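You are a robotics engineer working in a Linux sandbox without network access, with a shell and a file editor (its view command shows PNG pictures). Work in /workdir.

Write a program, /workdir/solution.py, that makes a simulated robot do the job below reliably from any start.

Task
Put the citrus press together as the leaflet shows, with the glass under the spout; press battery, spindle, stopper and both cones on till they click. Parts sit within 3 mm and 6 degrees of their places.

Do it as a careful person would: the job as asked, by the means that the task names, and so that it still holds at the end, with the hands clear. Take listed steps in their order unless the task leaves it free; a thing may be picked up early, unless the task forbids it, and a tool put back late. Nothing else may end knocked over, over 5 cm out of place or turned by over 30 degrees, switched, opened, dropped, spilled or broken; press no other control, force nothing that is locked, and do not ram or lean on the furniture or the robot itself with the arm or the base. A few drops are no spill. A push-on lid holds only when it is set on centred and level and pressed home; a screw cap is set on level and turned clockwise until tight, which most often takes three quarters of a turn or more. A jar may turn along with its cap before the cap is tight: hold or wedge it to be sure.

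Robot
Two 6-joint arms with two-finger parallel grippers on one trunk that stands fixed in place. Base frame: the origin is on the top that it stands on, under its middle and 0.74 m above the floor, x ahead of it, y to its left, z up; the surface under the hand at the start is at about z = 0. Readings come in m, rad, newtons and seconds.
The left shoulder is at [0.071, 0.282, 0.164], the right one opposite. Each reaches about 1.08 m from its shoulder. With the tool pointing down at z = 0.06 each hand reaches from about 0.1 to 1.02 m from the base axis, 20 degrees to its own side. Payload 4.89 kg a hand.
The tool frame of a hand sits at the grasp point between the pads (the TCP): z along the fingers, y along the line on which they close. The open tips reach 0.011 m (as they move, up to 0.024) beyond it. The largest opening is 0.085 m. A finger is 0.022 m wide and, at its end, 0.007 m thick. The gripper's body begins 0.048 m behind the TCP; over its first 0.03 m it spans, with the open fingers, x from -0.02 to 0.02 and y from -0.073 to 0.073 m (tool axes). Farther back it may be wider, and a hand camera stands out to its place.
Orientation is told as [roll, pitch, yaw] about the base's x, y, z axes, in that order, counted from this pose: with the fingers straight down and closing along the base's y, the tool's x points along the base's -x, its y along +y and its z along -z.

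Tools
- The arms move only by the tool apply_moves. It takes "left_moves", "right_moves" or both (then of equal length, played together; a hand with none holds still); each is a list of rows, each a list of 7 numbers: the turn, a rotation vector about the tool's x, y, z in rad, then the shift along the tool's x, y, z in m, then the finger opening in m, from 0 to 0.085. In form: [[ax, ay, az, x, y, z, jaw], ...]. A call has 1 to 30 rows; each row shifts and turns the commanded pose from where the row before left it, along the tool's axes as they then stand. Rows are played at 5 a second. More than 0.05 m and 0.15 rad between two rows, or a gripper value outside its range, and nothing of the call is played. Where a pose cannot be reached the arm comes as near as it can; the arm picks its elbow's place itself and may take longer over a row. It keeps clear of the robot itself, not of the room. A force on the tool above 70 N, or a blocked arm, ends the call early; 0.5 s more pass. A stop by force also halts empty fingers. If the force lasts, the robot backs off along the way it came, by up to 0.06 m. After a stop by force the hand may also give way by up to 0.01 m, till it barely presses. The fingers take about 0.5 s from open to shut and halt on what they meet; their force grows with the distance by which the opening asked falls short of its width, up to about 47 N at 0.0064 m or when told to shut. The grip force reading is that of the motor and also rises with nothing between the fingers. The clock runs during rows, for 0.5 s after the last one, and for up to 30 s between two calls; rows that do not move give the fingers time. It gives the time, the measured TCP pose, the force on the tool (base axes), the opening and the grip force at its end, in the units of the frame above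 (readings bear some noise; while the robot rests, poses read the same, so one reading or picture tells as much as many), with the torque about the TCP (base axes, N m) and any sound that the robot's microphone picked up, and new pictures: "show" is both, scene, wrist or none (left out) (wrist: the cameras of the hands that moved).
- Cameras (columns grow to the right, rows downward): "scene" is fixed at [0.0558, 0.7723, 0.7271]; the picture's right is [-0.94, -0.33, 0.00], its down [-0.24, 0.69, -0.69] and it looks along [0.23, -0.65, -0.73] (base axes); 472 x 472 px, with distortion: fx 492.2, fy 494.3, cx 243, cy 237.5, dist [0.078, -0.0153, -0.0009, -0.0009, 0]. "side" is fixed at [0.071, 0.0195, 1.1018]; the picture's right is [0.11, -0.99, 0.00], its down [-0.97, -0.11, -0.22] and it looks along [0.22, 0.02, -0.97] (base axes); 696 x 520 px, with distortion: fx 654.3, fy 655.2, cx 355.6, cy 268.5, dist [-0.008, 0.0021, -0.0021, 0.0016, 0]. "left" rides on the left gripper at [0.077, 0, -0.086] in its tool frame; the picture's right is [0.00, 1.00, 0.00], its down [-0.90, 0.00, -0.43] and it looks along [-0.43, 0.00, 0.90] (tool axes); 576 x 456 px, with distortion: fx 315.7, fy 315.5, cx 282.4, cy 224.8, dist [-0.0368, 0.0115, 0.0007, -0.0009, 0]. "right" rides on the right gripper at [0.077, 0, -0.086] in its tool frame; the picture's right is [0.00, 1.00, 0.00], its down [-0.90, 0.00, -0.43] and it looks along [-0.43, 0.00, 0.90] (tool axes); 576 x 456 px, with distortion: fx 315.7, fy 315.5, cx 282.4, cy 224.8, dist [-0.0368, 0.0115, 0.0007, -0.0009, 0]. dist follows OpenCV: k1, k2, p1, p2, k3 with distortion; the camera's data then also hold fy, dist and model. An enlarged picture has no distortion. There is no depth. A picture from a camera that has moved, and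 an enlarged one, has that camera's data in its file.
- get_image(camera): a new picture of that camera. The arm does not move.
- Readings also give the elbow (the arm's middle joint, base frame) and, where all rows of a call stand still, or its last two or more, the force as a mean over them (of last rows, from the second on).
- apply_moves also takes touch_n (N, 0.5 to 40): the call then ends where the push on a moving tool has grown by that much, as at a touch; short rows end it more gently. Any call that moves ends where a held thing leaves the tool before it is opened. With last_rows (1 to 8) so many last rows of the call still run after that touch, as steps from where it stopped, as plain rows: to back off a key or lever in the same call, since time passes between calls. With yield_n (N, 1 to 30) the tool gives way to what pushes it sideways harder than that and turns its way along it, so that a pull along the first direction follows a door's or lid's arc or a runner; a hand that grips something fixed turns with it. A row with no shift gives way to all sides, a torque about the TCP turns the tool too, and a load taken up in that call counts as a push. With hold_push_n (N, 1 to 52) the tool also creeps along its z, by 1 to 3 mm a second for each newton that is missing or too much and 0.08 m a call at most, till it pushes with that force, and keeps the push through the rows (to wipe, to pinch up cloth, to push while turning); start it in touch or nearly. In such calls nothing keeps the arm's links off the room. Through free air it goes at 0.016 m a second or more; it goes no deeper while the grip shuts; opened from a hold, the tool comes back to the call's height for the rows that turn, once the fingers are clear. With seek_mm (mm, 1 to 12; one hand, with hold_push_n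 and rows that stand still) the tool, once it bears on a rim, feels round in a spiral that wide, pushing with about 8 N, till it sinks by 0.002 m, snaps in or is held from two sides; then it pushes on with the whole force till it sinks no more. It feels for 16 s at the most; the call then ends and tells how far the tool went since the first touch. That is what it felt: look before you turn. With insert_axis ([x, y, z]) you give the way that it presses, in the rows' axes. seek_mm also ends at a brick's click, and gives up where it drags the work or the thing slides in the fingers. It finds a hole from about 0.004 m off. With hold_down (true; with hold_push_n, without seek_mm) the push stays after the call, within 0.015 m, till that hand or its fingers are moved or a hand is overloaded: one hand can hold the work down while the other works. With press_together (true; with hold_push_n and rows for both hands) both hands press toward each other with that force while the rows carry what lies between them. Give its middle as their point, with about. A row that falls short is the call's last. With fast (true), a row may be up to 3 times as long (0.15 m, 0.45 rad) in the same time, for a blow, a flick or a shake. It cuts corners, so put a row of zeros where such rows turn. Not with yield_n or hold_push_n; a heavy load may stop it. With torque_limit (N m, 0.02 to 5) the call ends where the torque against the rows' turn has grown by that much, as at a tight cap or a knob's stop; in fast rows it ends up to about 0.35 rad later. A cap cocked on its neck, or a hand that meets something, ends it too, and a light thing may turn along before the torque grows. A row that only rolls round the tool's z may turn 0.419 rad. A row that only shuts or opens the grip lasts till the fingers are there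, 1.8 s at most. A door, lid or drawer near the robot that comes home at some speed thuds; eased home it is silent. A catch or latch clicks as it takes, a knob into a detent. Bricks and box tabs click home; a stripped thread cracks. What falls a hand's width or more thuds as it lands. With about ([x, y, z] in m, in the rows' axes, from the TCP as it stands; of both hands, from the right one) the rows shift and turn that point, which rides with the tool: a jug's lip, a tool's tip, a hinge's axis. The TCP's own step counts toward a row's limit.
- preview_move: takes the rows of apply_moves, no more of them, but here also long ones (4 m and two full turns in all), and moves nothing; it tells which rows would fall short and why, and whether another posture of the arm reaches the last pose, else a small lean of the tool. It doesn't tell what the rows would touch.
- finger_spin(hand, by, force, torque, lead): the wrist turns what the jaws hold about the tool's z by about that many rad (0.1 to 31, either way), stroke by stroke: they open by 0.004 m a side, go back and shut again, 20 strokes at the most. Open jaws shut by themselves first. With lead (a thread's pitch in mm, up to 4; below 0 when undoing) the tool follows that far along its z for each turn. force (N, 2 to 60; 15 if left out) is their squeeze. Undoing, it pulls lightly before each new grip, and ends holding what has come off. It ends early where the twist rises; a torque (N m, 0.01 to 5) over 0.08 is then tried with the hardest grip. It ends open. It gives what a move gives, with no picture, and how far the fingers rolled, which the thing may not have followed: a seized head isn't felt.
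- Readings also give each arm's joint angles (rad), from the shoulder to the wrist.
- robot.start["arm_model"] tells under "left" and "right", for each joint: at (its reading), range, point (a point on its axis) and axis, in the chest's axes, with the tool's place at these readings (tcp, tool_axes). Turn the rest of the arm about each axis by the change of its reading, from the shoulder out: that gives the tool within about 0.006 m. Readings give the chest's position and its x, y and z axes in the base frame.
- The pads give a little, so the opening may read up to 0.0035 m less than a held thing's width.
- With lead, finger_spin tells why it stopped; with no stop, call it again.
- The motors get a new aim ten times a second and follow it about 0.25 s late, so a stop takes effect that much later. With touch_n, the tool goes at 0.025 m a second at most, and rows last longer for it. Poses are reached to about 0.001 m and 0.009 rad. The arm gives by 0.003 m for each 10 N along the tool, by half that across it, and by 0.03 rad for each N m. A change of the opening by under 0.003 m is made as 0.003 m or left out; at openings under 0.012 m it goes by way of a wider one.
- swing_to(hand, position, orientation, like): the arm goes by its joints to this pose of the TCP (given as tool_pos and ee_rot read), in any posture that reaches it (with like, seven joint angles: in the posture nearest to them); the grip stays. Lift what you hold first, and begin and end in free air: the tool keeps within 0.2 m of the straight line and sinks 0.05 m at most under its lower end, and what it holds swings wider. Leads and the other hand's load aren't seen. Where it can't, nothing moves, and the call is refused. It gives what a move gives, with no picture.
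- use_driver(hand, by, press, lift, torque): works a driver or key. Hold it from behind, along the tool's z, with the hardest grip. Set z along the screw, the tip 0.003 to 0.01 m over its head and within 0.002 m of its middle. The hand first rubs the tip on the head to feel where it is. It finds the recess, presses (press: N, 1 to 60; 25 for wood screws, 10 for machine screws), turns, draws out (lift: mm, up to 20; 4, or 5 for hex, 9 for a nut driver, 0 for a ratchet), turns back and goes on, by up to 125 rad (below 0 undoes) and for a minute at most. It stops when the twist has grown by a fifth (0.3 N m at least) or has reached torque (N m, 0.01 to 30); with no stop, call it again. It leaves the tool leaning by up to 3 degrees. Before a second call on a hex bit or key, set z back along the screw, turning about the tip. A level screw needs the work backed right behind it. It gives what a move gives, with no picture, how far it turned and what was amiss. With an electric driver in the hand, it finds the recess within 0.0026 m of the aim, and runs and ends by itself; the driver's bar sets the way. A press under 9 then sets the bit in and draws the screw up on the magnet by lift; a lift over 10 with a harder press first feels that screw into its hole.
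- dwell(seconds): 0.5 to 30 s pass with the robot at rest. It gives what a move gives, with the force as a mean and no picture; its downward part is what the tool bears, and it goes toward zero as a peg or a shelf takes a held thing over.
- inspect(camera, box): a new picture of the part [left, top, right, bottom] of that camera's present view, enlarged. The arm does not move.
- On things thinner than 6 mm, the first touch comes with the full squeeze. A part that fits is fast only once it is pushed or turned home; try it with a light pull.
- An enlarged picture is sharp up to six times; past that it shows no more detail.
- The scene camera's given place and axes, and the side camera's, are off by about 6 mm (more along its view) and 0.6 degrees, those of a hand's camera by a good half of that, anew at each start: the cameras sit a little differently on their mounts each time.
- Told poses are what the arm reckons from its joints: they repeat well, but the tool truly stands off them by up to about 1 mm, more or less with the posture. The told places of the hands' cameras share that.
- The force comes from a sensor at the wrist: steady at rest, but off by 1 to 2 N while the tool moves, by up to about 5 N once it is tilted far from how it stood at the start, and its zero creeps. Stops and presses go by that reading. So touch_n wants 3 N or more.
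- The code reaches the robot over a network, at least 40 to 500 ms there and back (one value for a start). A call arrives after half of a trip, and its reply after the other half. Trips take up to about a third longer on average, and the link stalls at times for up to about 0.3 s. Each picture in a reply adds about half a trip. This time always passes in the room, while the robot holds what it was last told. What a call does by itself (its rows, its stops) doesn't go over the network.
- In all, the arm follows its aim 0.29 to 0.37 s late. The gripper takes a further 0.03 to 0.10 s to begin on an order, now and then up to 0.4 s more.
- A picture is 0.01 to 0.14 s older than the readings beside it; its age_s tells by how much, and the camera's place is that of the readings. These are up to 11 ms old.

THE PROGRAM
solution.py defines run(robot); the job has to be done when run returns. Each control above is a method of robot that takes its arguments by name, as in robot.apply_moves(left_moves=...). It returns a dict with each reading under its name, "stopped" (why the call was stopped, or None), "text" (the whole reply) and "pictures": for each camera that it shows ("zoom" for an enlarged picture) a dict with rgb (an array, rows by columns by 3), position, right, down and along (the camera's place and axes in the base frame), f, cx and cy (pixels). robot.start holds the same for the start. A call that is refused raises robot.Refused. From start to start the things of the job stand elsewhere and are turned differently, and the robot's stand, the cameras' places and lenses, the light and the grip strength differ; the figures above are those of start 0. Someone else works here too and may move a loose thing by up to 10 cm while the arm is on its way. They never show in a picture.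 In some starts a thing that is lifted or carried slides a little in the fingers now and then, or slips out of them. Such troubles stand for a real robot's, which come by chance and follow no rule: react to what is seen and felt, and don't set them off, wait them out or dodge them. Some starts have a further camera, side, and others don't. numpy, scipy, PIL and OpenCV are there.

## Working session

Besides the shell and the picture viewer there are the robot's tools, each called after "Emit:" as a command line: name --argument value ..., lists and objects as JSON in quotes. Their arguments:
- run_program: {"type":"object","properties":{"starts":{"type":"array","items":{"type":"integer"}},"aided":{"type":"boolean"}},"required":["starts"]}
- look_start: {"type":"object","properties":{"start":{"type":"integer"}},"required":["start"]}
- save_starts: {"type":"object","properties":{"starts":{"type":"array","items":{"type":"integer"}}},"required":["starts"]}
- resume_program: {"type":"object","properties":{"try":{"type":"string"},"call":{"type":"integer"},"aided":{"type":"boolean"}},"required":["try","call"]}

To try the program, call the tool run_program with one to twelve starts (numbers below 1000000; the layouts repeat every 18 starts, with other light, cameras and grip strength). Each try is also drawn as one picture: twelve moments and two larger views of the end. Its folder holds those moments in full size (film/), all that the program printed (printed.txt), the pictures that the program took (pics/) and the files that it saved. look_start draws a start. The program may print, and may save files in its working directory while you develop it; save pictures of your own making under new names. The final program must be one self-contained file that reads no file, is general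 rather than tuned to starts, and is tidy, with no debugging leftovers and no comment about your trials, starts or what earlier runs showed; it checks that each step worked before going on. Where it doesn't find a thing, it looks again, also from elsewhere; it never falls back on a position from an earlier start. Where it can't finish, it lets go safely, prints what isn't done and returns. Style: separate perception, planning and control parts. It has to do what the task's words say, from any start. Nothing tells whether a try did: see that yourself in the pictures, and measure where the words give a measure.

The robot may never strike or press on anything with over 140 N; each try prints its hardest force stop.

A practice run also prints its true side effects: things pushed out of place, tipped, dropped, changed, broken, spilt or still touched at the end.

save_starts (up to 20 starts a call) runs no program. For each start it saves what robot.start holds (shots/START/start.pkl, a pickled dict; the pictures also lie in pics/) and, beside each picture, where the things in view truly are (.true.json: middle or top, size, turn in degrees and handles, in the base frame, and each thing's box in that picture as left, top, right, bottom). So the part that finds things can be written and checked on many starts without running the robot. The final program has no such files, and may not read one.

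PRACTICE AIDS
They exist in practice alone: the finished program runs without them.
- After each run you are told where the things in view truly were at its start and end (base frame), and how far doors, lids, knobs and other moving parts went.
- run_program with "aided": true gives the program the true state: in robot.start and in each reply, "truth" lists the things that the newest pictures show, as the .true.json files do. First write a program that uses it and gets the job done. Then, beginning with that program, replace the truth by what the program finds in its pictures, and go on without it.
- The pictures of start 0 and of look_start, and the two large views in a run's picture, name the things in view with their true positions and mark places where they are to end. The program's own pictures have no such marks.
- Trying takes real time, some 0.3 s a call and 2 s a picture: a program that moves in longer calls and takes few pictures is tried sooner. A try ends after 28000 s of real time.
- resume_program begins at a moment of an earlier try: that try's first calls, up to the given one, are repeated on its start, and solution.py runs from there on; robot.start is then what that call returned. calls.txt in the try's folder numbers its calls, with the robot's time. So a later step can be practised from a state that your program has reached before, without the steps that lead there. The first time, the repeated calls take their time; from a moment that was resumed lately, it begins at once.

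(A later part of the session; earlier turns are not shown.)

```bash
cd /workdir/dev; cat s4_planning.py
```

```text
# ======================================================================================
# Planning: what is where, free paths, grasps
# ======================================================================================

PARKED = np.array([0.0, -0.25, 1.15, 0.9, np.pi / 2, 0.0])
STAND = Shape(box((-115, 70), (-55, 55), (0, 130)), box((-75, 5), (-18, 18), (130, 300)),
              box((-120, -35), (-18, 18), (300, 480)), box((-175, -75), (-18, 18), (480, 720)),
              box((-270, -50), (-100, 100), (720, 950)))


class World:
    """What is known of the table: the press, the loose parts and whatever else is in the way."""

    def __init__(self):
        self.current = False            # whether all this may still be trusted
        self.base = None
        self.loose = {}                 # name: pose in the robot's frame
        self.fitted = {}                # name: pose in the base's frame
        self.boards, self.sockets = [], []
        self.leaflet = None
        self.shunned = []               # hands and tool poses at which something went wrong
        self.caution = 0.0              # more room for the arms to keep from themselves, after they have balked
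        self.right_end, self.left_end, self.far_end = -0.58, 0.68, 0.68

    @property
    def next_part(self):
        return next((part for part in PARTS if part.name not in self.fitted), None)

    def note(self, part, pose):
        """Take down where a part was found, which may be about in its seat."""
        if part is self.next_part and misplacement(part, inv(self.base) @ pose)[0] < 8 * MM:
            self.fitted[part.name] = inv(self.base) @ pose
        else:
            self.loose[part.name] = pose

    def floors(self, part):
        """The middles of the raised or walled floors that a part may fall onto."""
        top = max([100] + [PART[name].seat[2] + 3 for name in ("collector", "sieve") if name in self.fitted])
        on_base = [(0, 0, top), (0, 0, top + 12), (100, 0, 21 if "glass" in self.fitted else 14)]
        bowls = [name for name in ("collector", "sieve") if name in self.loose and name != part.name]
        return [*apply(self.base, np.array(on_base) * MM), *(apply(self.loose[name], 6 * MM * Z) for name in bowls)]

    def press(self):
        """The base and what has been put on it, as shapes with their poses."""
        if self.base is None:
            return []
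        return [(BASE, self.base)] + [(PART[n].shape, self.base @ p) for n, p in self.fitted.items()]

    def fixtures(self):
        things = [(STAND, frame())] + [(BOARD, p) for p in self.boards] + [(SOCKET, p) for p in self.sockets]
        if self.leaflet is None:
            return things + [(Shape(box((440, 750), (-600, 600), (0, 270))), frame())]
        return things + [(LEAFLET, self.leaflet)]

    def grounded(self, part, pose):
        """A measured pose, moved up or down a little so that the part touches what it lies on."""
        points = apply(pose, part.shape.points)
        heights = points[:, 2].copy()
        for board in self.boards:
            heights -= BOARD_TOP * (polygon_distance(apply(inv(board), points)[:, :2], BOARD.solids[0].plan) < -MM)
        return shifted(pose, -np.clip(heights.min(), -3 * MM, 3 * MM) * Z) if heights.min() < 6 * MM else pose

    def obstacles(self, without=None):
        """All that is in the way, but for one shape."""
        things = self.fixtures() + [(PART[name].shape, pose) for name, pose in self.loose.items()]
        things += self.press() or [(Shape(box((100, 500), (-600, 600), (0, 120))), frame())]
        return [(shape, pose) for shape, pose in things if shape is not without]

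    def hiders(self, without=None):
        """What has been found and may hide things, but for one shape."""
        things = [(PART[name].shape, pose) for name, pose in self.loose.items()] + self.press()
        things += [(SOCKET, pose) for pose in self.sockets] + [(LEAFLET, self.leaflet)]
        return [(shape, pose) for shape, pose in things if shape is not without and pose is not None]


@dataclass
class Transfer:
    """A way for one hand to take a part and bring it to its seat, or to a rest on the table."""
    cost: float
    hand: str
    grip: Grip
    opening: float
    pick: np.ndarray                    # tool poses
    place: np.ndarray
    rest: np.ndarray = None             # the part's pose there, unless it goes to its seat


@dataclass
class Load:
    """A part in a hand."""
    part: Part
    transfer: Transfer
    in_tool: np.ndarray                 # how it lies in the tool now
    grasped: np.ndarray                 # how it lay when it was taken
    planned: np.ndarray                 # how it was to lie for the transfer; None once that is void

    @property
    def as_planned(self):
        if self.planned is None:
            return False
        middle = self.part.shape.middle
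        shift = np.linalg.norm(apply(self.in_tool, middle) - apply(self.planned, middle))
        return shift < 3 * MM and angle_between(self.in_tool[:3, 2], self.planned[:3, 2]) < math.radians(6)


class Planner:
    def __init__(self, world, start):
        self.world = world
        self.chains = {hand: Chain(hand, start) for hand in HANDS}
        self.random = np.random.default_rng(0)

    def hand_slack(self, tools, opening, obstacles, load=None, most=0.03):
        """For each tool pose, the spare room of the gripper and its load; below zero they touch."""
        spheres = hand_spheres(opening)
        centres, room = spheres[:, :3], spheres[:, 3] + spheres[:, 4]
        if load is not None:
            centres = np.r_[centres, apply(load.in_tool, load.part.shape.points)]
            room = np.r_[room, np.zeros(len(load.part.shape.points))]
        tools = np.reshape(tools, (-1, 4, 4))
        points = centres @ tools[:, :3, :3].transpose(0, 2, 1) + tools[:, None, :3, 3]
        slack = clearances(points.reshape(-1, 3), np.tile(room, len(tools)), obstacles, most)
        return slack.reshape(len(tools), -1).min(1)

    def body(self, hand, qs):
        """Coarse spheres round an arm and its gripper: centres, radii, links (4 is the gripper)."""
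        centres, radii, links, tools = self.chains[hand].link_spheres(qs)
        gripper = np.array([(0, 0, -0.11, 0.05), (0.08, 0, -0.095, 0.03), (0, 0.04, -0.06, 0.04),
                            (0, -0.04, -0.06, 0.04), (0, 0.03, -0.005, 0.03), (0, -0.03, -0.005, 0.03)])
        carried = gripper[:, :3] @ tools[:, :3, :3].transpose(0, 2, 1) + tools[:, None, :3, 3]
        return np.concatenate([centres, carried], 1), np.r_[radii, gripper[:, 3]], np.r_[links, [4] * len(gripper)]

    def arm_slack(self, hand, qs, obstacles, other=PARKED):
        """For each posture, the spare room of the links: to things, walls, themselves and the other arm."""
        qs = np.atleast_2d(qs)
        valid = ~np.isnan(qs[:, 0])
        result = np.full(len(qs), -1.0)
        if not valid.any():
            return result
        centres, radii, links = self.body(hand, qs[valid])
        count = len(centres)

        def apart(a, ra, b, rb):
            distances = np.linalg.norm(a[:, :, None] - b[:, None], axis=3) - ra[:, None] - rb
            return distances.reshape(count, -1).min(1)

        outer = (links > 0) & (links < 4)
        things = clearances(centres[:, outer].reshape(-1, 3), np.tile(radii[outer] + 0.008, count), obstacles)
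        walls = np.minimum.reduce([centres[..., 1] - self.world.right_end, self.world.left_end - centres[..., 1],
                                   self.world.far_end - centres[..., 0]]) - radii
        theirs, their_radii, _ = self.body(other_hand(hand), other)
        own = np.minimum.reduce([
            apart(centres, radii, theirs, their_radii) - 0.05,
            apart(centres[:, links >= 2], radii[links >= 2], centres[:, links == 0], radii[links == 0]) - 0.026,
            apart(centres[:, links == 4], radii[links == 4], centres[:, links == 1], radii[links == 1]) - 0.026])
        result[valid] = np.minimum.reduce([things.reshape(count, -1).min(1), walls.min(1), own - self.world.caution])
        return result

    def route(self, hand, start, goal, opening, load=None, other=PARKED):
        """Postures to pass on a free way from start to goal, or None."""
        chain = self.chains[hand]
        obstacles = self.world.obstacles()

        def slack(qs):
            return np.minimum(self.hand_slack(chain.forward(qs), opening, obstacles, load) - 0.015,
                              self.arm_slack(hand, qs, obstacles, other))

        ends = chain.forward([start, goal])[:, :3, 3]
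        tight = np.minimum(slack(np.array([start, goal])), 0) - 0.001

        def free(a, b):
            qs = np.linspace(a, b, 2 + int(np.abs(b - a) @ [30, 30, 22, 14, 10, 5]))
            away = np.linalg.norm(chain.forward(qs)[:, None, :3, 3] - ends, axis=2)
            allowed = np.minimum(tight * np.clip(1.5 - away / 0.12, 0, 1), 0).min(1)
            return bool((slack(qs) >= allowed).all())

        if free(start, goal):
            return [goal]
        poses = chain.forward([start, goal, (start + goal) / 2])
        vias = [*chain.inverse([raised(poses, rise * Z) for rise in (0.06, 0.12, 0.2)] + [backed(poses, 0.1)]),
                PARKED, np.r_[start[:3], goal[3:]], np.r_[goal[:3], start[3:]]]
        for spread in (0.35, 0.25, 0.6):
            strays = start + (goal - start) * self.random.random((50, 1)) + self.random.normal(0, spread, (50, 6))
            vias += list(np.clip(strays, chain.low, chain.high))
        vias = [q for q in vias if not np.isnan(q[0])]
        vias[:60] = sorted(vias[:60], key=lambda q: np.linalg.norm(q - start) + np.linalg.norm(q - goal))
        trees = [[start]], [[goal]]             # the free ways found so far, from either end
        for via in (q for q in vias if slack(q[None])[0] >= 0.004):
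            nearest = [tree[:1] + sorted(tree[1:], key=lambda way: effort(way[-1], via))[:3] for tree in trees]
            there, back = (next((way + [via] for way in ways if free(way[-1], via)), None) for ways in nearest)
            if there and back:
                return there[1:] + back[-2::-1]
            for tree, way in zip(trees, (there, back)):
                tree += [way] if way else []
        return None

    def posture_slack(self, hand, tools, obstacles, other=PARKED):
        """Joint angles for tool poses, and the spare room of the links in each."""
        qs = self.chains[hand].inverse(tools)
        return qs, self.arm_slack(hand, qs, obstacles, other)

    def viewpoints(self, hand, now, shape, pose, count, distance, hiders):
        """Free tool poses, near each other, from which the camera sees a shape from different sides."""
        middle = apply(pose, shape.middle)
        tools = np.array([looking_at(middle, *np.radians([azimuth, elevation]), distance)
                          for azimuth in range(0, 360, 20) for elevation in (42, 55, 70, 85)])
        obstacles = self.world.obstacles()
        qs, slack = self.posture_slack(hand, tools, obstacles)
        free = np.flatnonzero((slack > 0.005) & (self.hand_slack(tools, JAW_MAX, obstacles) > 0.018))
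        eyes = (tools @ CAMERA_MOUNT)[:, :3, 3]
        points = apply(pose, shape.points[::7])
        hidden = np.zeros(len(tools))
        for other, at in hiders:
            if np.linalg.norm(apply(at, other.middle) - middle) < other.radius + 0.12:
                local = apply(inv(at), points)
                hidden[free] += [other.hides(local, apply(inv(at), eyes[k])).mean() for k in free]
        rays, chosen = unit(eyes - middle), []
        while len(chosen) < count and len(free):
            alike = np.max([rays[free] @ rays[k] for k in chosen] + [np.full(len(free), 0.6)], 0)
            costs = effort(now, qs[free]) + 8 * hidden[free] + 12 * alike + 2 * np.abs(rays[free, 2] - 0.8)
            chosen.append(free[costs.argmin()])
            now, free = qs[chosen[-1]], free[free != chosen[-1]]
        return list(tools[chosen])


def effort(a, b):
    """How much of a move lies between postures."""
    return np.abs(b - a) @ [1.0, 1.0, 0.8, 0.5, 0.5, 0.3]


def other_hand(hand):
    return HANDS[1 - HANDS.index(hand)]


def nearer_hand(pose):
    return HANDS[int(pose[1, 3] < 0)]


def looking_at(target, azimuth, elevation, distance):
    """The tool pose whose camera sees the target clear of the fingers, from this side and height."""
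    along = -(math.cos(elevation) * (math.cos(azimuth) * X + math.sin(azimuth) * Y) + math.sin(elevation) * Z)
    right = math.sin(azimuth) * X - math.cos(azimuth) * Y
    axes = np.stack([right, np.cross(along, right), along], 1) @ rot([-0.22, 0, 0])
    return frame(target - distance * along, axes) @ inv(CAMERA_MOUNT)


APPROACH = 0.045                        # the straight run of the fingers to a part and away from it
RISE = 0.022                            # how far a part is first lifted straight up
LIFT = 0.06


@dataclass(frozen=True, eq=False)
class Grasps:
    """Grasps of a part from one direction that differ in how far the fingers reach."""
    grip: Grip
    tools: np.ndarray                   # the tool's poses in the part's frame
    costs: np.ndarray

    @property
    def lean(self):
        """0 for fingers straight down the part's axis, 1 for fingers across it."""
        return 1 + self.tools[0, 2, 2]


@cache
def grasps_of(part):
    """The grasps of a part, up to its symmetry."""
    found = []
    for grip in part.grips:
        centre, half = (grip.low + grip.high) / 2, (grip.high - grip.low) / 2
        line = np.outer(np.linspace(-half, half, 40), Z)
        spheres = hand_spheres((grip.width + 4.5) * MM)
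        walls, room = grip.shell or part.shape, spheres[:, 3] + spheres[:, 4]
        for azimuth, side, pitch in product(grip.azimuths or (0,), (1, -1) if grip.wall else (0,), grip.pitches):
            y = rot(math.radians(azimuth) * Z) @ X
            z = rot(math.radians(pitch) * y) @ -Z
            x = np.cross(y, z)
            across, asides = abs(x[2]), {round(aside * x[2], 3) for aside in grip.asides}
            deepest, options = half * abs(z[2]) + 8 * across - grip.short, []
            for aside, depth in product(asides, np.arange(deepest, -8, -1.0 - half / 20)):
                covered = (line @ z < depth - 2.5 * across ** 4) & (np.abs(line @ x - aside) < 11)
                contact, bite = 2 * half * covered.mean(), depth + half * abs(z[2])
                tips = (centre * Z + side * grip.wall * y + depth * z + aside * x) * MM
                tool = frame(tips - tip_reach(grip.width * MM) * z, np.stack([x, y, z], 1))
                if contact > min(0.9 * half, 7) and (walls.distance(apply(tool, spheres[:, :3])) > room).all():
                    firmness = min(contact / min(2 * half, 16), bite / 6, 1)
                    options.append((tool, grip.cost + 4 * (1 - firmness) + 0.02 * (deepest - depth)))
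            if options:
                found.append(Grasps(grip, *map(np.array, zip(*options))))
    return sorted(found, key=lambda grasps: grasps.costs.min() + 3 * grasps.lean)


def alike_poses(part, pose, step=15):
    """The poses in which a part looks as it does in this one."""
    if part.turns_over and pose[2, 2] < 0:
        pose = pose @ frame(part.height * Z, DOWN)
    if not part.symmetry:
        pose = pose @ frame(axes=rot(heading(pose[2, :3]) * Z))
    return pose @ np.array([frame(axes=rot(math.radians(angle) * Z))
                            for angle in range(0, 360, 360 // part.symmetry if part.symmetry else step)])


def drop_offset(part, tool, seat):
    """From its seat to where a part is let go, for a tool pose that holds it in that seat."""
    aside, up = part.drop or (0, 0)
    closing = tool[:3, 1]
    return (aside * np.sign((tool - seat)[:3, 3] @ closing) * closing + up * Z) * MM


def way_in(part, base):
    """Offsets from its seat at which a part stops on its way in: high above, hovering, just clear."""
    outward = base[:3, :3] @ unit([*part.seat[:2], 0])
    clear = (part.entry + 2) * MM
    high = max(clear + 0.045, 0.165 - part.seat[2] * MM if not outward.any() else 0.07)
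    return high * Z + 0.025 * outward, (clear + 0.008) * Z + 0.004 * outward, clear * Z


def landing(part, pose):
    """How a part ends up that is let go at a pose on the table: from a slant it topples onto its foot."""
    if not part.topples or pose[2, 2] > 0.99:
        return pose
    points = apply(pose, part.shape.points)
    return turned(pose, turn_between(pose[:3, 2], Z), points[points[:, 2].argmin()])


def backed(tools, distance):
    return tools @ frame(-distance * Z)


def raised(tools, offset):
    return frame(offset) @ tools


def lifted(tools):
    """Where a hand has come clear with what it took at these poses."""
    return raised(backed(tools, APPROACH), RISE * Z)


class GraspPlanner:
    """Chooses the hand, the grasp and, where one grasp won't do, a rest for changing it."""

    def __init__(self, planner, part):
        self.planner, self.world, self.part = planner, planner.world, part
        self.obstacles = self.world.obstacles(without=part.shape)
        self.seatings = {}

    def rate(self, hand, tools, stops, leeway=0.0):
        """The cost of working at tool poses (depths, turns); infinite where something is in the way.

        stops: the poses passed, each as a shift, a distance back along the fingers and an opening.
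        leeway: how much of the usual margins may be given up.
        """
        costs = np.where(tools[..., 2, 2] < -0.3, 1.5 * (1 + tools[..., 2, 2]) + 6 * tools[..., 2, 1] ** 2, np.inf)
        for _, tool in (entry for entry in self.world.shunned if entry[0] == hand):
            costs += 1.5 * ((np.linalg.norm((tools - tool)[..., :3, 3], axis=2) < 0.03)
                            & ((tools * tool)[..., :3, :3].sum((2, 3)) > 2.8))
        for shift, back, _ in stops[:1] + stops[-2:]:
            live = np.flatnonzero(np.isfinite(costs[0]))
            if len(live):
                passed = raised(backed(tools[len(tools) // 2, live], back), shift)
                qs, slack = self.planner.posture_slack(hand, passed, self.obstacles)
                strain = 0.3 * ramp(slack, 0.025, 0) + 0.04 * effort(PARKED, qs)
                costs[:, live] += np.where(slack < -3 * leeway, np.inf, strain)
        room = np.full(costs.shape, 2 * MM)
        for shift, back, opening in stops:
            live = np.isfinite(costs) & (room >= -leeway)
            if live.any():
                passed = raised(backed(tools[live], back), shift)
                slack = self.planner.hand_slack(passed, opening, self.obstacles, most=2 * MM)
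                room[live] = np.minimum(room[live], slack)
        return np.where(room < -leeway, np.inf, costs + 1.5 * ramp(room, 2 * MM, 0) - 3 * np.minimum(room, 0) / MM)

    def picks(self, hand, pose, grasps, leeway=0.0):
        """For each of the grasps: the cost of taking the part with it, the tool's pose, the opening."""
        tools, width = alike_poses(self.part, pose) @ grasps.tools[:, None], grasps.grip.width * MM
        best, rows = np.full(tools.shape[:2], np.inf), np.arange(len(tools))
        openings = np.zeros(tools.shape[:2])
        for play, extra in zip(grasps.grip.plays, (0, 0.7, 2)):
            opening = min(width + play * MM, JAW_MAX)
            if best.min() > extra + 1.5:
                costs = extra + self.rate(hand, tools, [
                    (0 * Z, 0, width), (0 * Z, 0, opening), (0 * Z, 0.015, opening), (RISE * Z, 0, width),
                    (0 * Z, APPROACH, opening), (RISE * Z, APPROACH, width)], leeway)
                openings[costs < best], best = opening, np.minimum(best, costs)
        turns = best.argmin(1)
        return grasps.costs + best[rows, turns], tools[rows, turns], openings[rows, turns]

    def places(self, hand, poses, grasps, offsets, leeway=0.0):
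        """For each of the grasps: the cost of leaving the part in one of the poses, and the tool's pose."""
        tools, width, release = poses @ grasps.tools[:, None], grasps.grip.width * MM, grasps.grip.release
        costs = self.rate(hand, tools, [(0 * Z, 0, release), (-0.7 * MM * Z, 0, width), (0 * Z, 0.02, release),
                                        *[(offset, 0, width) for offset in offsets[::-1]], (0 * Z, APPROACH, release)],
                          leeway)
        return costs.min(1), tools[np.arange(len(tools)), costs.argmin(1)]

    def seating(self, hand, grasps):
        if (hand, grasps) not in self.seatings:
            seats = alike_poses(self.part, seat_pose(self.part, self.world.base))
            seats = seats @ frame(drop_offset(self.part, grasps.tools[0], frame()))
            costs, tools = self.places(hand, seats, grasps, way_in(self.part, self.world.base),
                                       2.5 * MM * bool(self.part.drop))
            self.seatings[hand, grasps] = costs + (4 if self.part.clicks else 2) * grasps.lean, tools
        return self.seatings[hand, grasps]

    def to_seat(self, pose, hands=HANDS, limit=np.inf, leeway=0.0):
        """The best transfer straight to the part's seat that costs less than limit, or None."""
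        best = None
        for grasps, hand in product(grasps_of(self.part), hands):
            if grasps.costs.min() + 2 * grasps.lean < limit and grasps.lean < 0.7:
                place_costs, places = self.seating(hand, grasps)
                if (grasps.costs + place_costs).min() < limit:
                    costs, picks, openings = self.picks(hand, pose, grasps, leeway)
                    k = (costs + place_costs).argmin()
                    if costs[k] + place_costs[k] < limit:
                        limit = costs[k] + place_costs[k]
                        best = Transfer(limit, hand, grasps.grip, openings[k], picks[k], places[k])
        return best

    def free_spots(self, near, count=3):
        """Level places with room all round, on a board or on the table."""
        places = grid((0.24, 0.46, -0.48, 0.48), 0.02).reshape(-1, 3)
        room, radius = np.full(len(places), 0.11), self.part.shape.radius
        for shape, pose in self.obstacles:
            if shape is BOARD:
                edge = polygon_distance(apply(inv(pose), places)[:, :2], shape.solids[0].plan)
                places[edge < 0, 2] = BOARD_TOP
                room[np.abs(edge) < radius + 0.008] = 0
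            else:
                room = np.minimum(room, polygon_distance(places[:, :2], hull(apply(pose, shape.points))))
        merit = room - 0.08 * np.linalg.norm(places - near, axis=1) - 0.15 * np.abs(places[:, 0] - 0.34)
        spots = []
        for k in np.argsort(-merit):
            apart = all(np.linalg.norm(places[k] - spot) > 0.07 for spot in spots)
            if len(spots) < count and room[k] > radius + 0.012 and apart:
                spots.append(places[k])
        return spots

    def to_rest(self, takes, rest, limit):
        """The best transfer to a rest that costs less than limit, given the ways to take the part."""
        best = None
        for hand, grasps, costs, picks, openings in takes:
            if costs.min() < limit:
                place_costs, places = self.places(hand, alike_poses(self.part, rest), grasps, [LIFT * Z])
                k = (costs + place_costs).argmin()
                if costs[k] + place_costs[k] < limit:
                    limit = costs[k] + place_costs[k]
                    best = Transfer(limit, hand, grasps.grip, openings[k], picks[k], places[k],
                                    places[k] @ inv(grasps.tools[k]))
        return best

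    def takes(self, pose, hands, leeway=0.0):
        """The ways to take the part, the cheapest first."""
        takes = [(hand, grasps, *self.picks(hand, pose, grasps, leeway))
                 for grasps in grasps_of(self.part) for hand in hands]
        return sorted((take for take in takes if np.isfinite(take[2].min())), key=lambda take: take[2].min())

    def by_a_rest(self, takes, near, further):
        """The best transfer to a rest from which the part can go on, by further rests at most, or None."""
        best, limit = None, np.inf
        spots = self.free_spots(near) if takes else []
        for tilts, spot in product([self.part.stopovers, *([tilt] for tilt in self.part.topples)], spots):
            for axes in rest_axes(self.part, tilts, 45):
                rest = resting(self.part.shape, axes, spot, spot[2])
                onward = self.to_seat(landing(self.part, rest), limit=limit - takes[0][2].min())
                leave = (onward or further) and self.to_rest(takes, rest, limit - onward.cost if onward else np.inf)
                if leave and not onward and not best:
                    onward = self.by_a_rest(self.takes(landing(self.part, rest), HANDS), spot, further - 1)
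                if leave and onward:
                    best, limit = leave, leave.cost + onward.cost
                    best.cost = limit
            if best:
                return best
        return None

    def plan(self, pose, hands=HANDS):
        """The next transfer for the part as it lies now, or None."""
        level = self.world.grounded(self.part, pose)
        for leeway in (0.0, 2 * MM):
            transfer = self.to_seat(level, hands, leeway=leeway)
            if transfer is None:
                takes = self.takes(level, hands, leeway)
                transfer = self.by_a_rest(takes, level[:3, 3], 0) or self.by_a_rest(takes, level[:3, 3], 1)
            if transfer:
                transfer.pick = shifted(transfer.pick, pose[:3, 3] - level[:3, 3])
                return transfer
        return None

    def onward(self, load, seat_allowed):
        """A new transfer for a part as it lies in the hand, or None."""
        old, in_tool = load.transfer, load.in_tool
        if self.part.turns_over and in_tool[2, 2] > 0:
            in_tool = in_tool @ frame(self.part.height * Z, DOWN)
        grasps = Grasps(old.grip, inv(in_tool)[None], np.zeros(1))
        if seat_allowed:
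            costs, places = self.seating(old.hand, grasps)
            if np.isfinite(costs[0]):
                return Transfer(costs[0], old.hand, old.grip, old.opening, old.pick, places[0])
        takes, near = [(old.hand, grasps, grasps.costs, [old.pick], [old.opening])], old.pick[:3, 3]
        return (self.by_a_rest(takes, near, 0) or self.by_a_rest(takes, near, 1)
                or self.into_the_open(takes, old.pick @ in_tool))

    def into_the_open(self, takes, pose):
        """A transfer that leaves the part on a free spot at the slant it has in this pose, or None."""
        for rise, spot in product((0, 3 * MM), self.free_spots(pose[:3, 3])):
            transfer = self.to_rest(takes, resting(self.part.shape, pose[:3, :3], spot, spot[2] + rise), np.inf)
            if transfer:
                return transfer
        return None

    def best_of(self, tools, stops, costs):
        """The hand and the tool pose, out of these with their own costs, that are best to work at, or None."""
        costs = np.array([self.rate(hand, np.array([tools]), stops)[0] for hand in HANDS]) + costs
        hand, k = np.unravel_index(costs.argmin(), costs.shape)
        return (HANDS[hand], tools[k]) if np.isfinite(costs.min()) else None

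    def pressing(self, top, shift=0 * Z):
        """A hand and a tool pose that have the shut fingertips just over a point, with room for a shift, or None."""
        tools, costs = [], []
        for lean, yaw in product((0, 15, -15, 30, -30), range(0, 360, 15)):
            axes = rot(math.radians(yaw) * Z) @ DOWN @ rot(math.radians(lean) * Y)
            tip = np.array([-7 * MM * np.sign(axes[2, 0]) * bool(lean), 3.5 * MM, tip_reach(0)])
            tools.append(frame(top + 5 * MM * Z - axes @ tip, axes))
            costs.append(20 * (1 + axes[2, 2]))
        return self.best_of(tools, [(0 * Z, 0, 0.0), (shift, 0, 0.0), (APPROACH * Z, 0, 0.0)], costs)

    def dragging(self, pose):
        """A hand, a tool pose over a hemmed-in part and the shift that draws it into the open, or None."""
        points, middle = apply(pose, self.part.shape.points), apply(pose, self.part.shape.middle)
        floor = points[:, 2].min()
        line = along_line(np.array([*middle[:2], floor]), middle + self.part.shape.radius * Z, MM)
        top = line[np.flatnonzero(self.part.shape.distance(apply(inv(pose), line)) < 4 * MM).max(initial=0)]
        walls = [hull(apply(at, shape.points)) for shape, at in self.obstacles
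                 if shape is not BOARD or floor < BOARD_TOP / 2]

        def merit(shift):
            room = [min(polygon_distance((points + share * shift)[:, :2], wall).min() for wall in walls)
                    for share in (0.3, 1)]
            return np.minimum(room, 0.03).sum() - 0.1 * abs(middle[0] + shift[0] - 0.34)

        shifts = sorted((rot(angle * Z) @ X * 0.04 for angle in np.radians(range(0, 360, 20))), key=merit)
        for shift in shifts[:-5:-1] if floor < 0.03 else ():
            plan = self.pressing(top, shift)
            if plan:
                return *plan, shift
        return None

    def centring(self, seat, side, wide, narrow):
        """A hand and a tool pose whose fingers, closing from wide to narrow, push a part from this side to its seat."""
        tools, costs = [], []
        for veer, flip in product((0, 15, -15, 30, -30), (0, 180)):
            axes = rot((heading(side) + math.radians(veer + flip + 90)) * Z) @ DOWN
            tools.append(frame(seat[:3, 3] - 0.7 * MM * unit(side) + (tip_reach(narrow) + 2 * MM) * Z, axes))
            costs.append(abs(veer) / 15)
        return self.best_of(tools, [(0 * Z, 0, narrow), (0 * Z, 0, wide), (LIFT * Z, 0, wide)], costs)
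```

```bash
cd /workdir/dev; cat s5_control.py s6_scout.py
```

```text
# ======================================================================================
# Control: the arms with their grippers and cameras
# ======================================================================================

class Setback(Exception):
    """A step didn't go as planned; it may be tried again."""


class Arm:
    ROW_SHIFT, ROW_TURN = 0.048, 0.145

    def __init__(self, robot, hand, chain):
        self.robot, self.hand, self.chain = robot, hand, chain
        self.mount, self.lens = Mount(), robot.start["pictures"][hand]
        self.picture_size = np.array(self.lens["rgb"].shape[1::-1], float)
        self.jaw, self.load = JAW_MAX, None
        self.heard_click = False
        self.note(robot.start)
        self.aim = self.pose

    def note(self, reply):
        turn = Rotation.from_euler("xyz", reply[f"{self.hand}_ee_rot"]).as_matrix()
        self.pose = frame(reply[f"{self.hand}_tool_pos"], turn @ DOWN)
        self.joints = np.delete(np.array(reply[f"{self.hand}_joint angles"], float), 2)
        self.force = np.array(reply[f"{self.hand}_force"], float)
        self.opening, self.squeeze = reply[f"{self.hand}_opening"], reply[f"{self.hand}_grip_force"]
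        self.heard_click |= any(word in str(reply.get("heard")) for word in ("snap", "click"))
        return reply

    def play(self, poses, **options):
        """Command a run of tool poses, one a row. Returns why it was stopped, or None."""
        for first in range(0, len(poses), 30):
            rows = []
            for pose in poses[first:first + 30]:
                step = inv(self.aim) @ pose
                rows.append([*rotvec(step[:3, :3]).tolist(), *step[:3, 3].tolist(), float(self.jaw)])
                self.aim = pose
            reply = self.note(self.robot.apply_moves(**{f"{self.hand}_moves": rows}, **options))
            trace(self, rows, options, reply)  # DEV
            if "left the tool" in str(reply["stopped"]):
                self.load = None
            distance, angle = gap(self.aim, self.pose)
            if reply["stopped"] or distance > 0.02 or angle > 0.1:
                self.aim = self.pose
                return reply["stopped"] or "the arm fell short"
        return None

    def line(self, goal, step=ROW_SHIFT, **options):
        distance, angle = gap(self.aim, goal)
        count = max(1, math.ceil(distance / step), math.ceil(angle / self.ROW_TURN))
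        return self.play([between(self.aim, goal, (k + 1) / count) for k in range(count)], **options)

    def feel(self, goal, force=6.0, step=5 * MM):
        """Go straight to goal, slowly, and stop at a touch."""
        return self.line(goal, step, touch_n=force)

    def push_down(self, force, **options):
        """Bear straight down with a force, from a touch."""
        return self.play([self.aim] * 4, hold_push_n=force, insert_axis=(-self.aim[2, :3]).tolist(), **options)

    def follow(self, postures, goal):
        """Go through postures by the joints and end at the tool pose goal."""
        corners = [self.joints, *postures]
        fine = self.chain.forward(np.concatenate([np.linspace(a, b, 2 + int(np.abs(b - a).max() / 0.008))
                                                  for a, b in zip(corners, corners[1:])]))
        poses = [self.aim]
        for last, pose in zip(fine, [*fine[1:], goal]):
            distance, angle = gap(poses[-1], pose)
            if distance > self.ROW_SHIFT or angle > self.ROW_TURN:
                poses.append(last)
        return self.play(poses[1:] + [goal])

    def set_jaw(self, opening):
        self.jaw = min(max(opening, 0.0), JAW_MAX)
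        return self.play([self.aim] * 2)

    def rest(self):
        """Stand still until the readings are steady."""
        self.play([self.aim] * 2)
        self.aim = self.pose

    def above(self, pose):
        return self.pose[2, 3] - pose[2, 3]

    def grips(self, grip):
        """Whether the fingers bear on something as wide as this grip."""
        return self.squeeze > 6 and self.opening > 1.5 * MM and abs(self.opening - grip.width * MM) < 4.5 * MM

    def picture(self, low, high, masked):
        """An enlarged picture that holds the pixels from low to high."""
        span = self.picture_size * max(((high - low) / self.picture_size).max(), 0.25)
        corner = np.clip((low + high - span) / 2, 0, self.picture_size - span)
        reply = self.robot.inspect(camera=self.hand, box=[int(v) for v in (*corner, *(corner + span))])
        return View(reply["pictures"]["zoom"], self.mount, self.pose, masked)

    def look_wide(self):
        """A picture of all that the fingers leave open."""
        self.rest()
        masked = [(finger_shape(self.opening), self.pose)]
        if self.load:
            masked.append((self.load.part.shape, self.pose @ self.load.in_tool))
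        return self.picture(self.picture_size * [0.16, 0], self.picture_size * [0.83, 0.667], masked)

    def look(self, points, fingers_masked=True):
        """A picture that just holds these points."""
        self.rest()
        local = apply(inv(self.pose @ self.mount.pose), points)
        pixels = local[:, :2] / np.maximum(local[:, 2:], 0.02) * self.lens["f"] + [self.lens["cx"], self.lens["cy"]]
        low, high = np.clip([pixels.min(0) - 22, pixels.max(0) + 22], 0, self.picture_size)
        return self.picture(low, high, [(finger_shape(self.opening), self.pose)] * fingers_masked)


class Rig:
    """Both arms, and their moves through free air. One works while the other is parked."""

    def __init__(self, robot, world):
        self.planner = Planner(world, robot.start)
        self.arms = {hand: Arm(robot, hand, self.planner.chains[hand]) for hand in HANDS}

    @property
    def loaded(self):
        """The arm that holds a part, or None."""
        return next((arm for arm in self.arms.values() if arm.load), None)

    def go(self, arm, goal, opening=None):
        """Move to a tool pose. Empty fingers that are to have another opening there travel with the narrower one."""
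        other, changes = self.arms[other_hand(arm.hand)], opening is not None and not arm.load
        if changes and opening < arm.jaw:
            arm.set_jaw(opening)
        posture = arm.chain.inverse(goal)[0]
        route = None if np.isnan(posture[0]) else self.planner.route(
            arm.hand, arm.joints, posture, arm.opening, arm.load, other.joints)
        if route is None:
            raise Setback("there is no free way for the arm")
        stop = arm.follow(route, goal)
        if stop:
            self.planner.world.caution = min(self.planner.world.caution + 0.01, 0.03)
            raise Setback(stop)
        if changes and opening > arm.jaw:
            arm.set_jaw(opening)

    def unfold(self):
        """Take both arms from where they start, high over the table, to their parking places."""
        for arm in self.arms.values():
            arm.line(shifted(arm.pose, 0.1 * Z))
        for arm in self.arms.values():
            arm.follow([PARKED], arm.chain.forward(PARKED)[0])

    def park(self, arm):
        if effort(arm.joints, PARKED) > 0.1:
            self.go(arm, arm.chain.forward(PARKED)[0])

    def take_turn(self, hand):
        self.park(self.arms[other_hand(hand)])
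        return self.arms[hand]


# ======================================================================================
# Looking round: where to take pictures, and what they tell of the table
# ======================================================================================

# Where the left camera looks for an overview: y of the target, azimuth, elevation, distance.
STATIONS = ((0.26, 180, 85, 0.48), (0.26, 105, 73, 0.47), (0.26, 265, 62, 0.47), (0.26, 180, 106, 0.48),
            (0.0, 180, 80, 0.48), (0.0, 92, 60, 0.47))
SEARCH_ORDER = ("small cone", "large cone", "battery", "seal ring", "stopper", "collector", "sieve", "drip dish",
                "dust cover", "spindle", "glass")


class Scout:
    def __init__(self, rig, world):
        self.rig, self.world = rig, world
        self.surveys = 0

    def overview(self, hand):
        """Wide pictures of one half of the table and its middle, from other places each time."""
        arm, side, views = self.rig.take_turn(hand), 1 if hand == "left" else -1, []
        veer, nearer = ((0, 0), (25, 0.05), (-25, 0.08))[self.surveys % 3]
        for y, azimuth, elevation, distance in STATIONS:
            target = np.array([0.32, y if side > 0 or not y else -y - 0.07, 0])
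            tool = looking_at(target, side * math.radians(azimuth + veer), math.radians(elevation), distance - nearer)
            if self.rig.planner.posture_slack(hand, tool, self.world.obstacles())[1][0] > 0:
                self.rig.go(arm, tool, JAW_MAX)
                views.append(arm.look_wide())
                if not arm.mount.anchored and not arm.load:
                    arm.mount.anchor(arm.look(apply(arm.pose, PAD_EDGES.points), fingers_masked=False))
        if not self.surveys:
            arm.mount.align(views)
        return views

    def survey(self):
        """Look over the whole table and bring all that is known of it up to date."""
        world = self.world
        views = [view for hand in HANDS for view in self.overview(hand)]
        keep(views, "survey")  # DEV
        self.surveys += 1
        base = Fit(frame(), 0.0) if world.base is None else fit(BASE, world.base, views, LEVEL, world.hiders(BASE))
        if base.score < 1.5 * SURE:
            base = max(base, find_base(views), key=lambda f: f.score)
        log("base", base.score, where(base.pose))  # DEV
        if base.score < SURE:
            raise Setback("the base isn't to be seen")
        world.base = base.pose
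        world.boards = find_boards(views, world.press())
        world.leaflet = find_leaflet(views, world.press())
        world.right_end = min([world.right_end, find_right_end(views) + 0.012]
                              + [board[1, 3] - 0.36 for board in world.boards])
        earlier, world.loose = world.loose, {}
        for name, pose in earlier.items():
            found = settle(PART[name], pose, views, world.hiders())
            if found.score > 1.25 * SURE:
                world.loose[name] = found.pose
        held = self.rig.loaded.load.part.name if self.rig.loaded else None
        for name in SEARCH_ORDER:
            if name == "spindle":
                world.sockets = []
                world.sockets = find_sockets(views, world.hiders(), world.boards)
            if name != held and name not in world.loose and name not in world.fitted:
                found = find_part(PART[name], views, world.hiders())
                if self.surveys > 1 or found.score < 1.25 * SURE:
                    found = self.find_fallen(PART[name], views, TABLE, found.pose)
                log(name, found.score, where(found.pose))  # DEV
                if found.score > 0.7 * SURE:
                    world.note(PART[name], found.pose)
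        world.current = True

    def new_search(self, part, views, guess=None):
        search = Search(part, views, [*self.world.hiders(part.shape), (PEDESTALS, frame())], self.world.boards)
        if guess is not None:
            search.consider(guess, 1.1)
        return search

    def find_fallen(self, part, views, area, guess=None):
        """The best guess at a part that may lie any way up in an area: on the table, in its seat or on things."""
        search = self.new_search(part, views, guess)
        search.on_table(area)
        if search.best.score < CERTAIN:
            if part is self.world.next_part:
                for share in (0, 0.5, 1):
                    search.refine(shifted(seat_pose(part, self.world.base), share * part.entry * MM * Z))
            search.on_top([place for place in self.world.floors(part) if area[2] < place[1] < area[3]])
        return search.best

    def examine(self, arm, shape, pose, count=2, distance=0.19):
        """Close pictures of a shape from different sides, which hold it however it is turned about its axis."""
        views, points = [], np.concatenate([shape.points @ rot(k * np.pi / 2 * Z) for k in range(4)])
        for tool in self.rig.planner.viewpoints(arm.hand, arm.joints, shape, pose, count, distance + shape.radius / 2,
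                                                self.world.hiders(shape)):
            self.rig.go(arm, tool, JAW_MAX)
            views.append(arm.look(apply(pose, points)))
        return views

    def measure(self, arm, part, pose):
        """Look closely at a loose part. Unless it plainly lies as thought, other ways of lying are tried."""
        usual = min(abs(math.degrees(angle_between(pose[:3, 2], Z)) - tilt) for tilt in part.rests) < 4
        views, hiders = self.examine(arm, part.shape, pose, 2 if usual else 3), self.world.hiders(part.shape)
        found = settle(part, pose, views, hiders)
        if views and (found.score < CERTAIN or not usual):
            search = self.new_search(part, views, found.pose)
            search.on_top([np.array([*apply(pose, part.shape.middle)[:2], apply(pose, part.shape.points)[:, 2].min()])])
            log("settled", found.score, where(found.pose))  # DEV
            found = search.best
        if part.symmetry == 1:
            found = turned_to_spout(part, found, views, hiders)
        log("close look", found.score, where(found.pose), change(pose, found.pose))  # DEV
        snap(views, [(part.shape, found.pose)], part.name + " look")  # DEV
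        return found

    def search(self, arm, part, place):
        """Look for a part round the place where it last was. Tells whether it was found."""
        views = self.examine(arm, Shape(cylinder(140, 0, 40)), frame([*place[:2], 0]), 3, 0.26)
        found = self.find_fallen(part, views, around(place, 0.2))
        log("search", found.score, where(found.pose))  # DEV
        snap(views, [(part.shape, found.pose)], part.name + " search")  # DEV
        if found.score > 1.2 * SURE:
            self.world.note(part, found.pose)
        return found.score > 1.2 * SURE

    def follow_base(self, views, hiders=()):
        """Measure the base anew in pictures that show some of it."""
        world = self.world
        found = refit(BASE, shifted(world.base, -world.base[2, 3] * Z), views, freedom((1.5, 1.5, 0.4), (0, 0, 0.7)),
                      freedom((6, 6, 0), (0, 0, 4)), [*world.hiders(BASE), *hiders])
        log("base", found.score, found.count, change(world.base, found.pose))  # DEV
        if found.count > 20 and found.score < 0.7 * SURE:
            world.current = False
            raise Setback("the base isn't where it was")
        world.base = found.pose

    def follow_load(self, arm, view):
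        """Measure anew how the part lies in the fingers."""
        load = arm.load
        found = find_held(load.part.shape, [load.in_tool, load.grasped], view, self.world.hiders())
        log("in hand", found.score, found.count, change(load.in_tool, inv(view.tool) @ found.pose))  # DEV
        seen = found.score > 0.7 * SURE
        if not arm.grips(load.transfer.grip) and (arm.squeeze < 3 or not seen):
            snap([view], [(load.part.shape, found.pose)], "lost")  # DEV
            arm.load = None
            raise Setback("it is no longer in the hand")
        if seen:
            load.in_tool = inv(view.tool) @ found.pose

    def seat(self, part, views, hiders):
        """The part's seat, centred on the part that takes it as the views show that."""
        world = self.world
        self.follow_base(views, hiders)
        seat = seat_pose(part, world.base)
        if part.onto == "base":
            return seat
        taker = PART[part.onto]
        found = fit(taker.shape, world.base @ world.fitted[taker.name], views, freedom((1, 1, 0.5), (0, 0, 1)),
                    [*world.hiders(taker.shape), *hiders])
        log(taker.name, found.score, found.count, change(world.base @ world.fitted[taker.name], found.pose))  # DEV
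        if found.score > SURE:
            seat[:2, 3] = apply(found.pose, (np.array(part.seat) - taker.seat) * MM)[:2]
        return seat

    def check_fitted(self, arm, part):
        """Measure how a part sits on the press. Tells whether it is there at all."""
        world = self.world
        seat = frame(np.array(part.seat) * MM)
        shown = Shape(cylinder(max(part.shape.radius / MM, 45), 0, part.height / MM), clear=(0,))
        views = self.examine(arm, shown, world.base @ seat)
        self.follow_base(views)
        hiders = world.hiders(part.shape)
        found = refit(part.shape, world.base @ world.fitted[part.name], views, freedom((1, 1, 2), (1, 1, 2)),
                      freedom((4, 4, 6), (7, 7, 5)), hiders)
        if part.symmetry == 1:
            found = turned_to_spout(part, found, views, hiders)
        world.fitted[part.name] = inv(world.base) @ found.pose
        log("seated", found.score, where(world.fitted[part.name]))  # DEV
        snap(views, [(part.shape, found.pose), (BASE, world.base)], part.name + " seated")  # DEV
        return found.score > 1.15 * SURE
```

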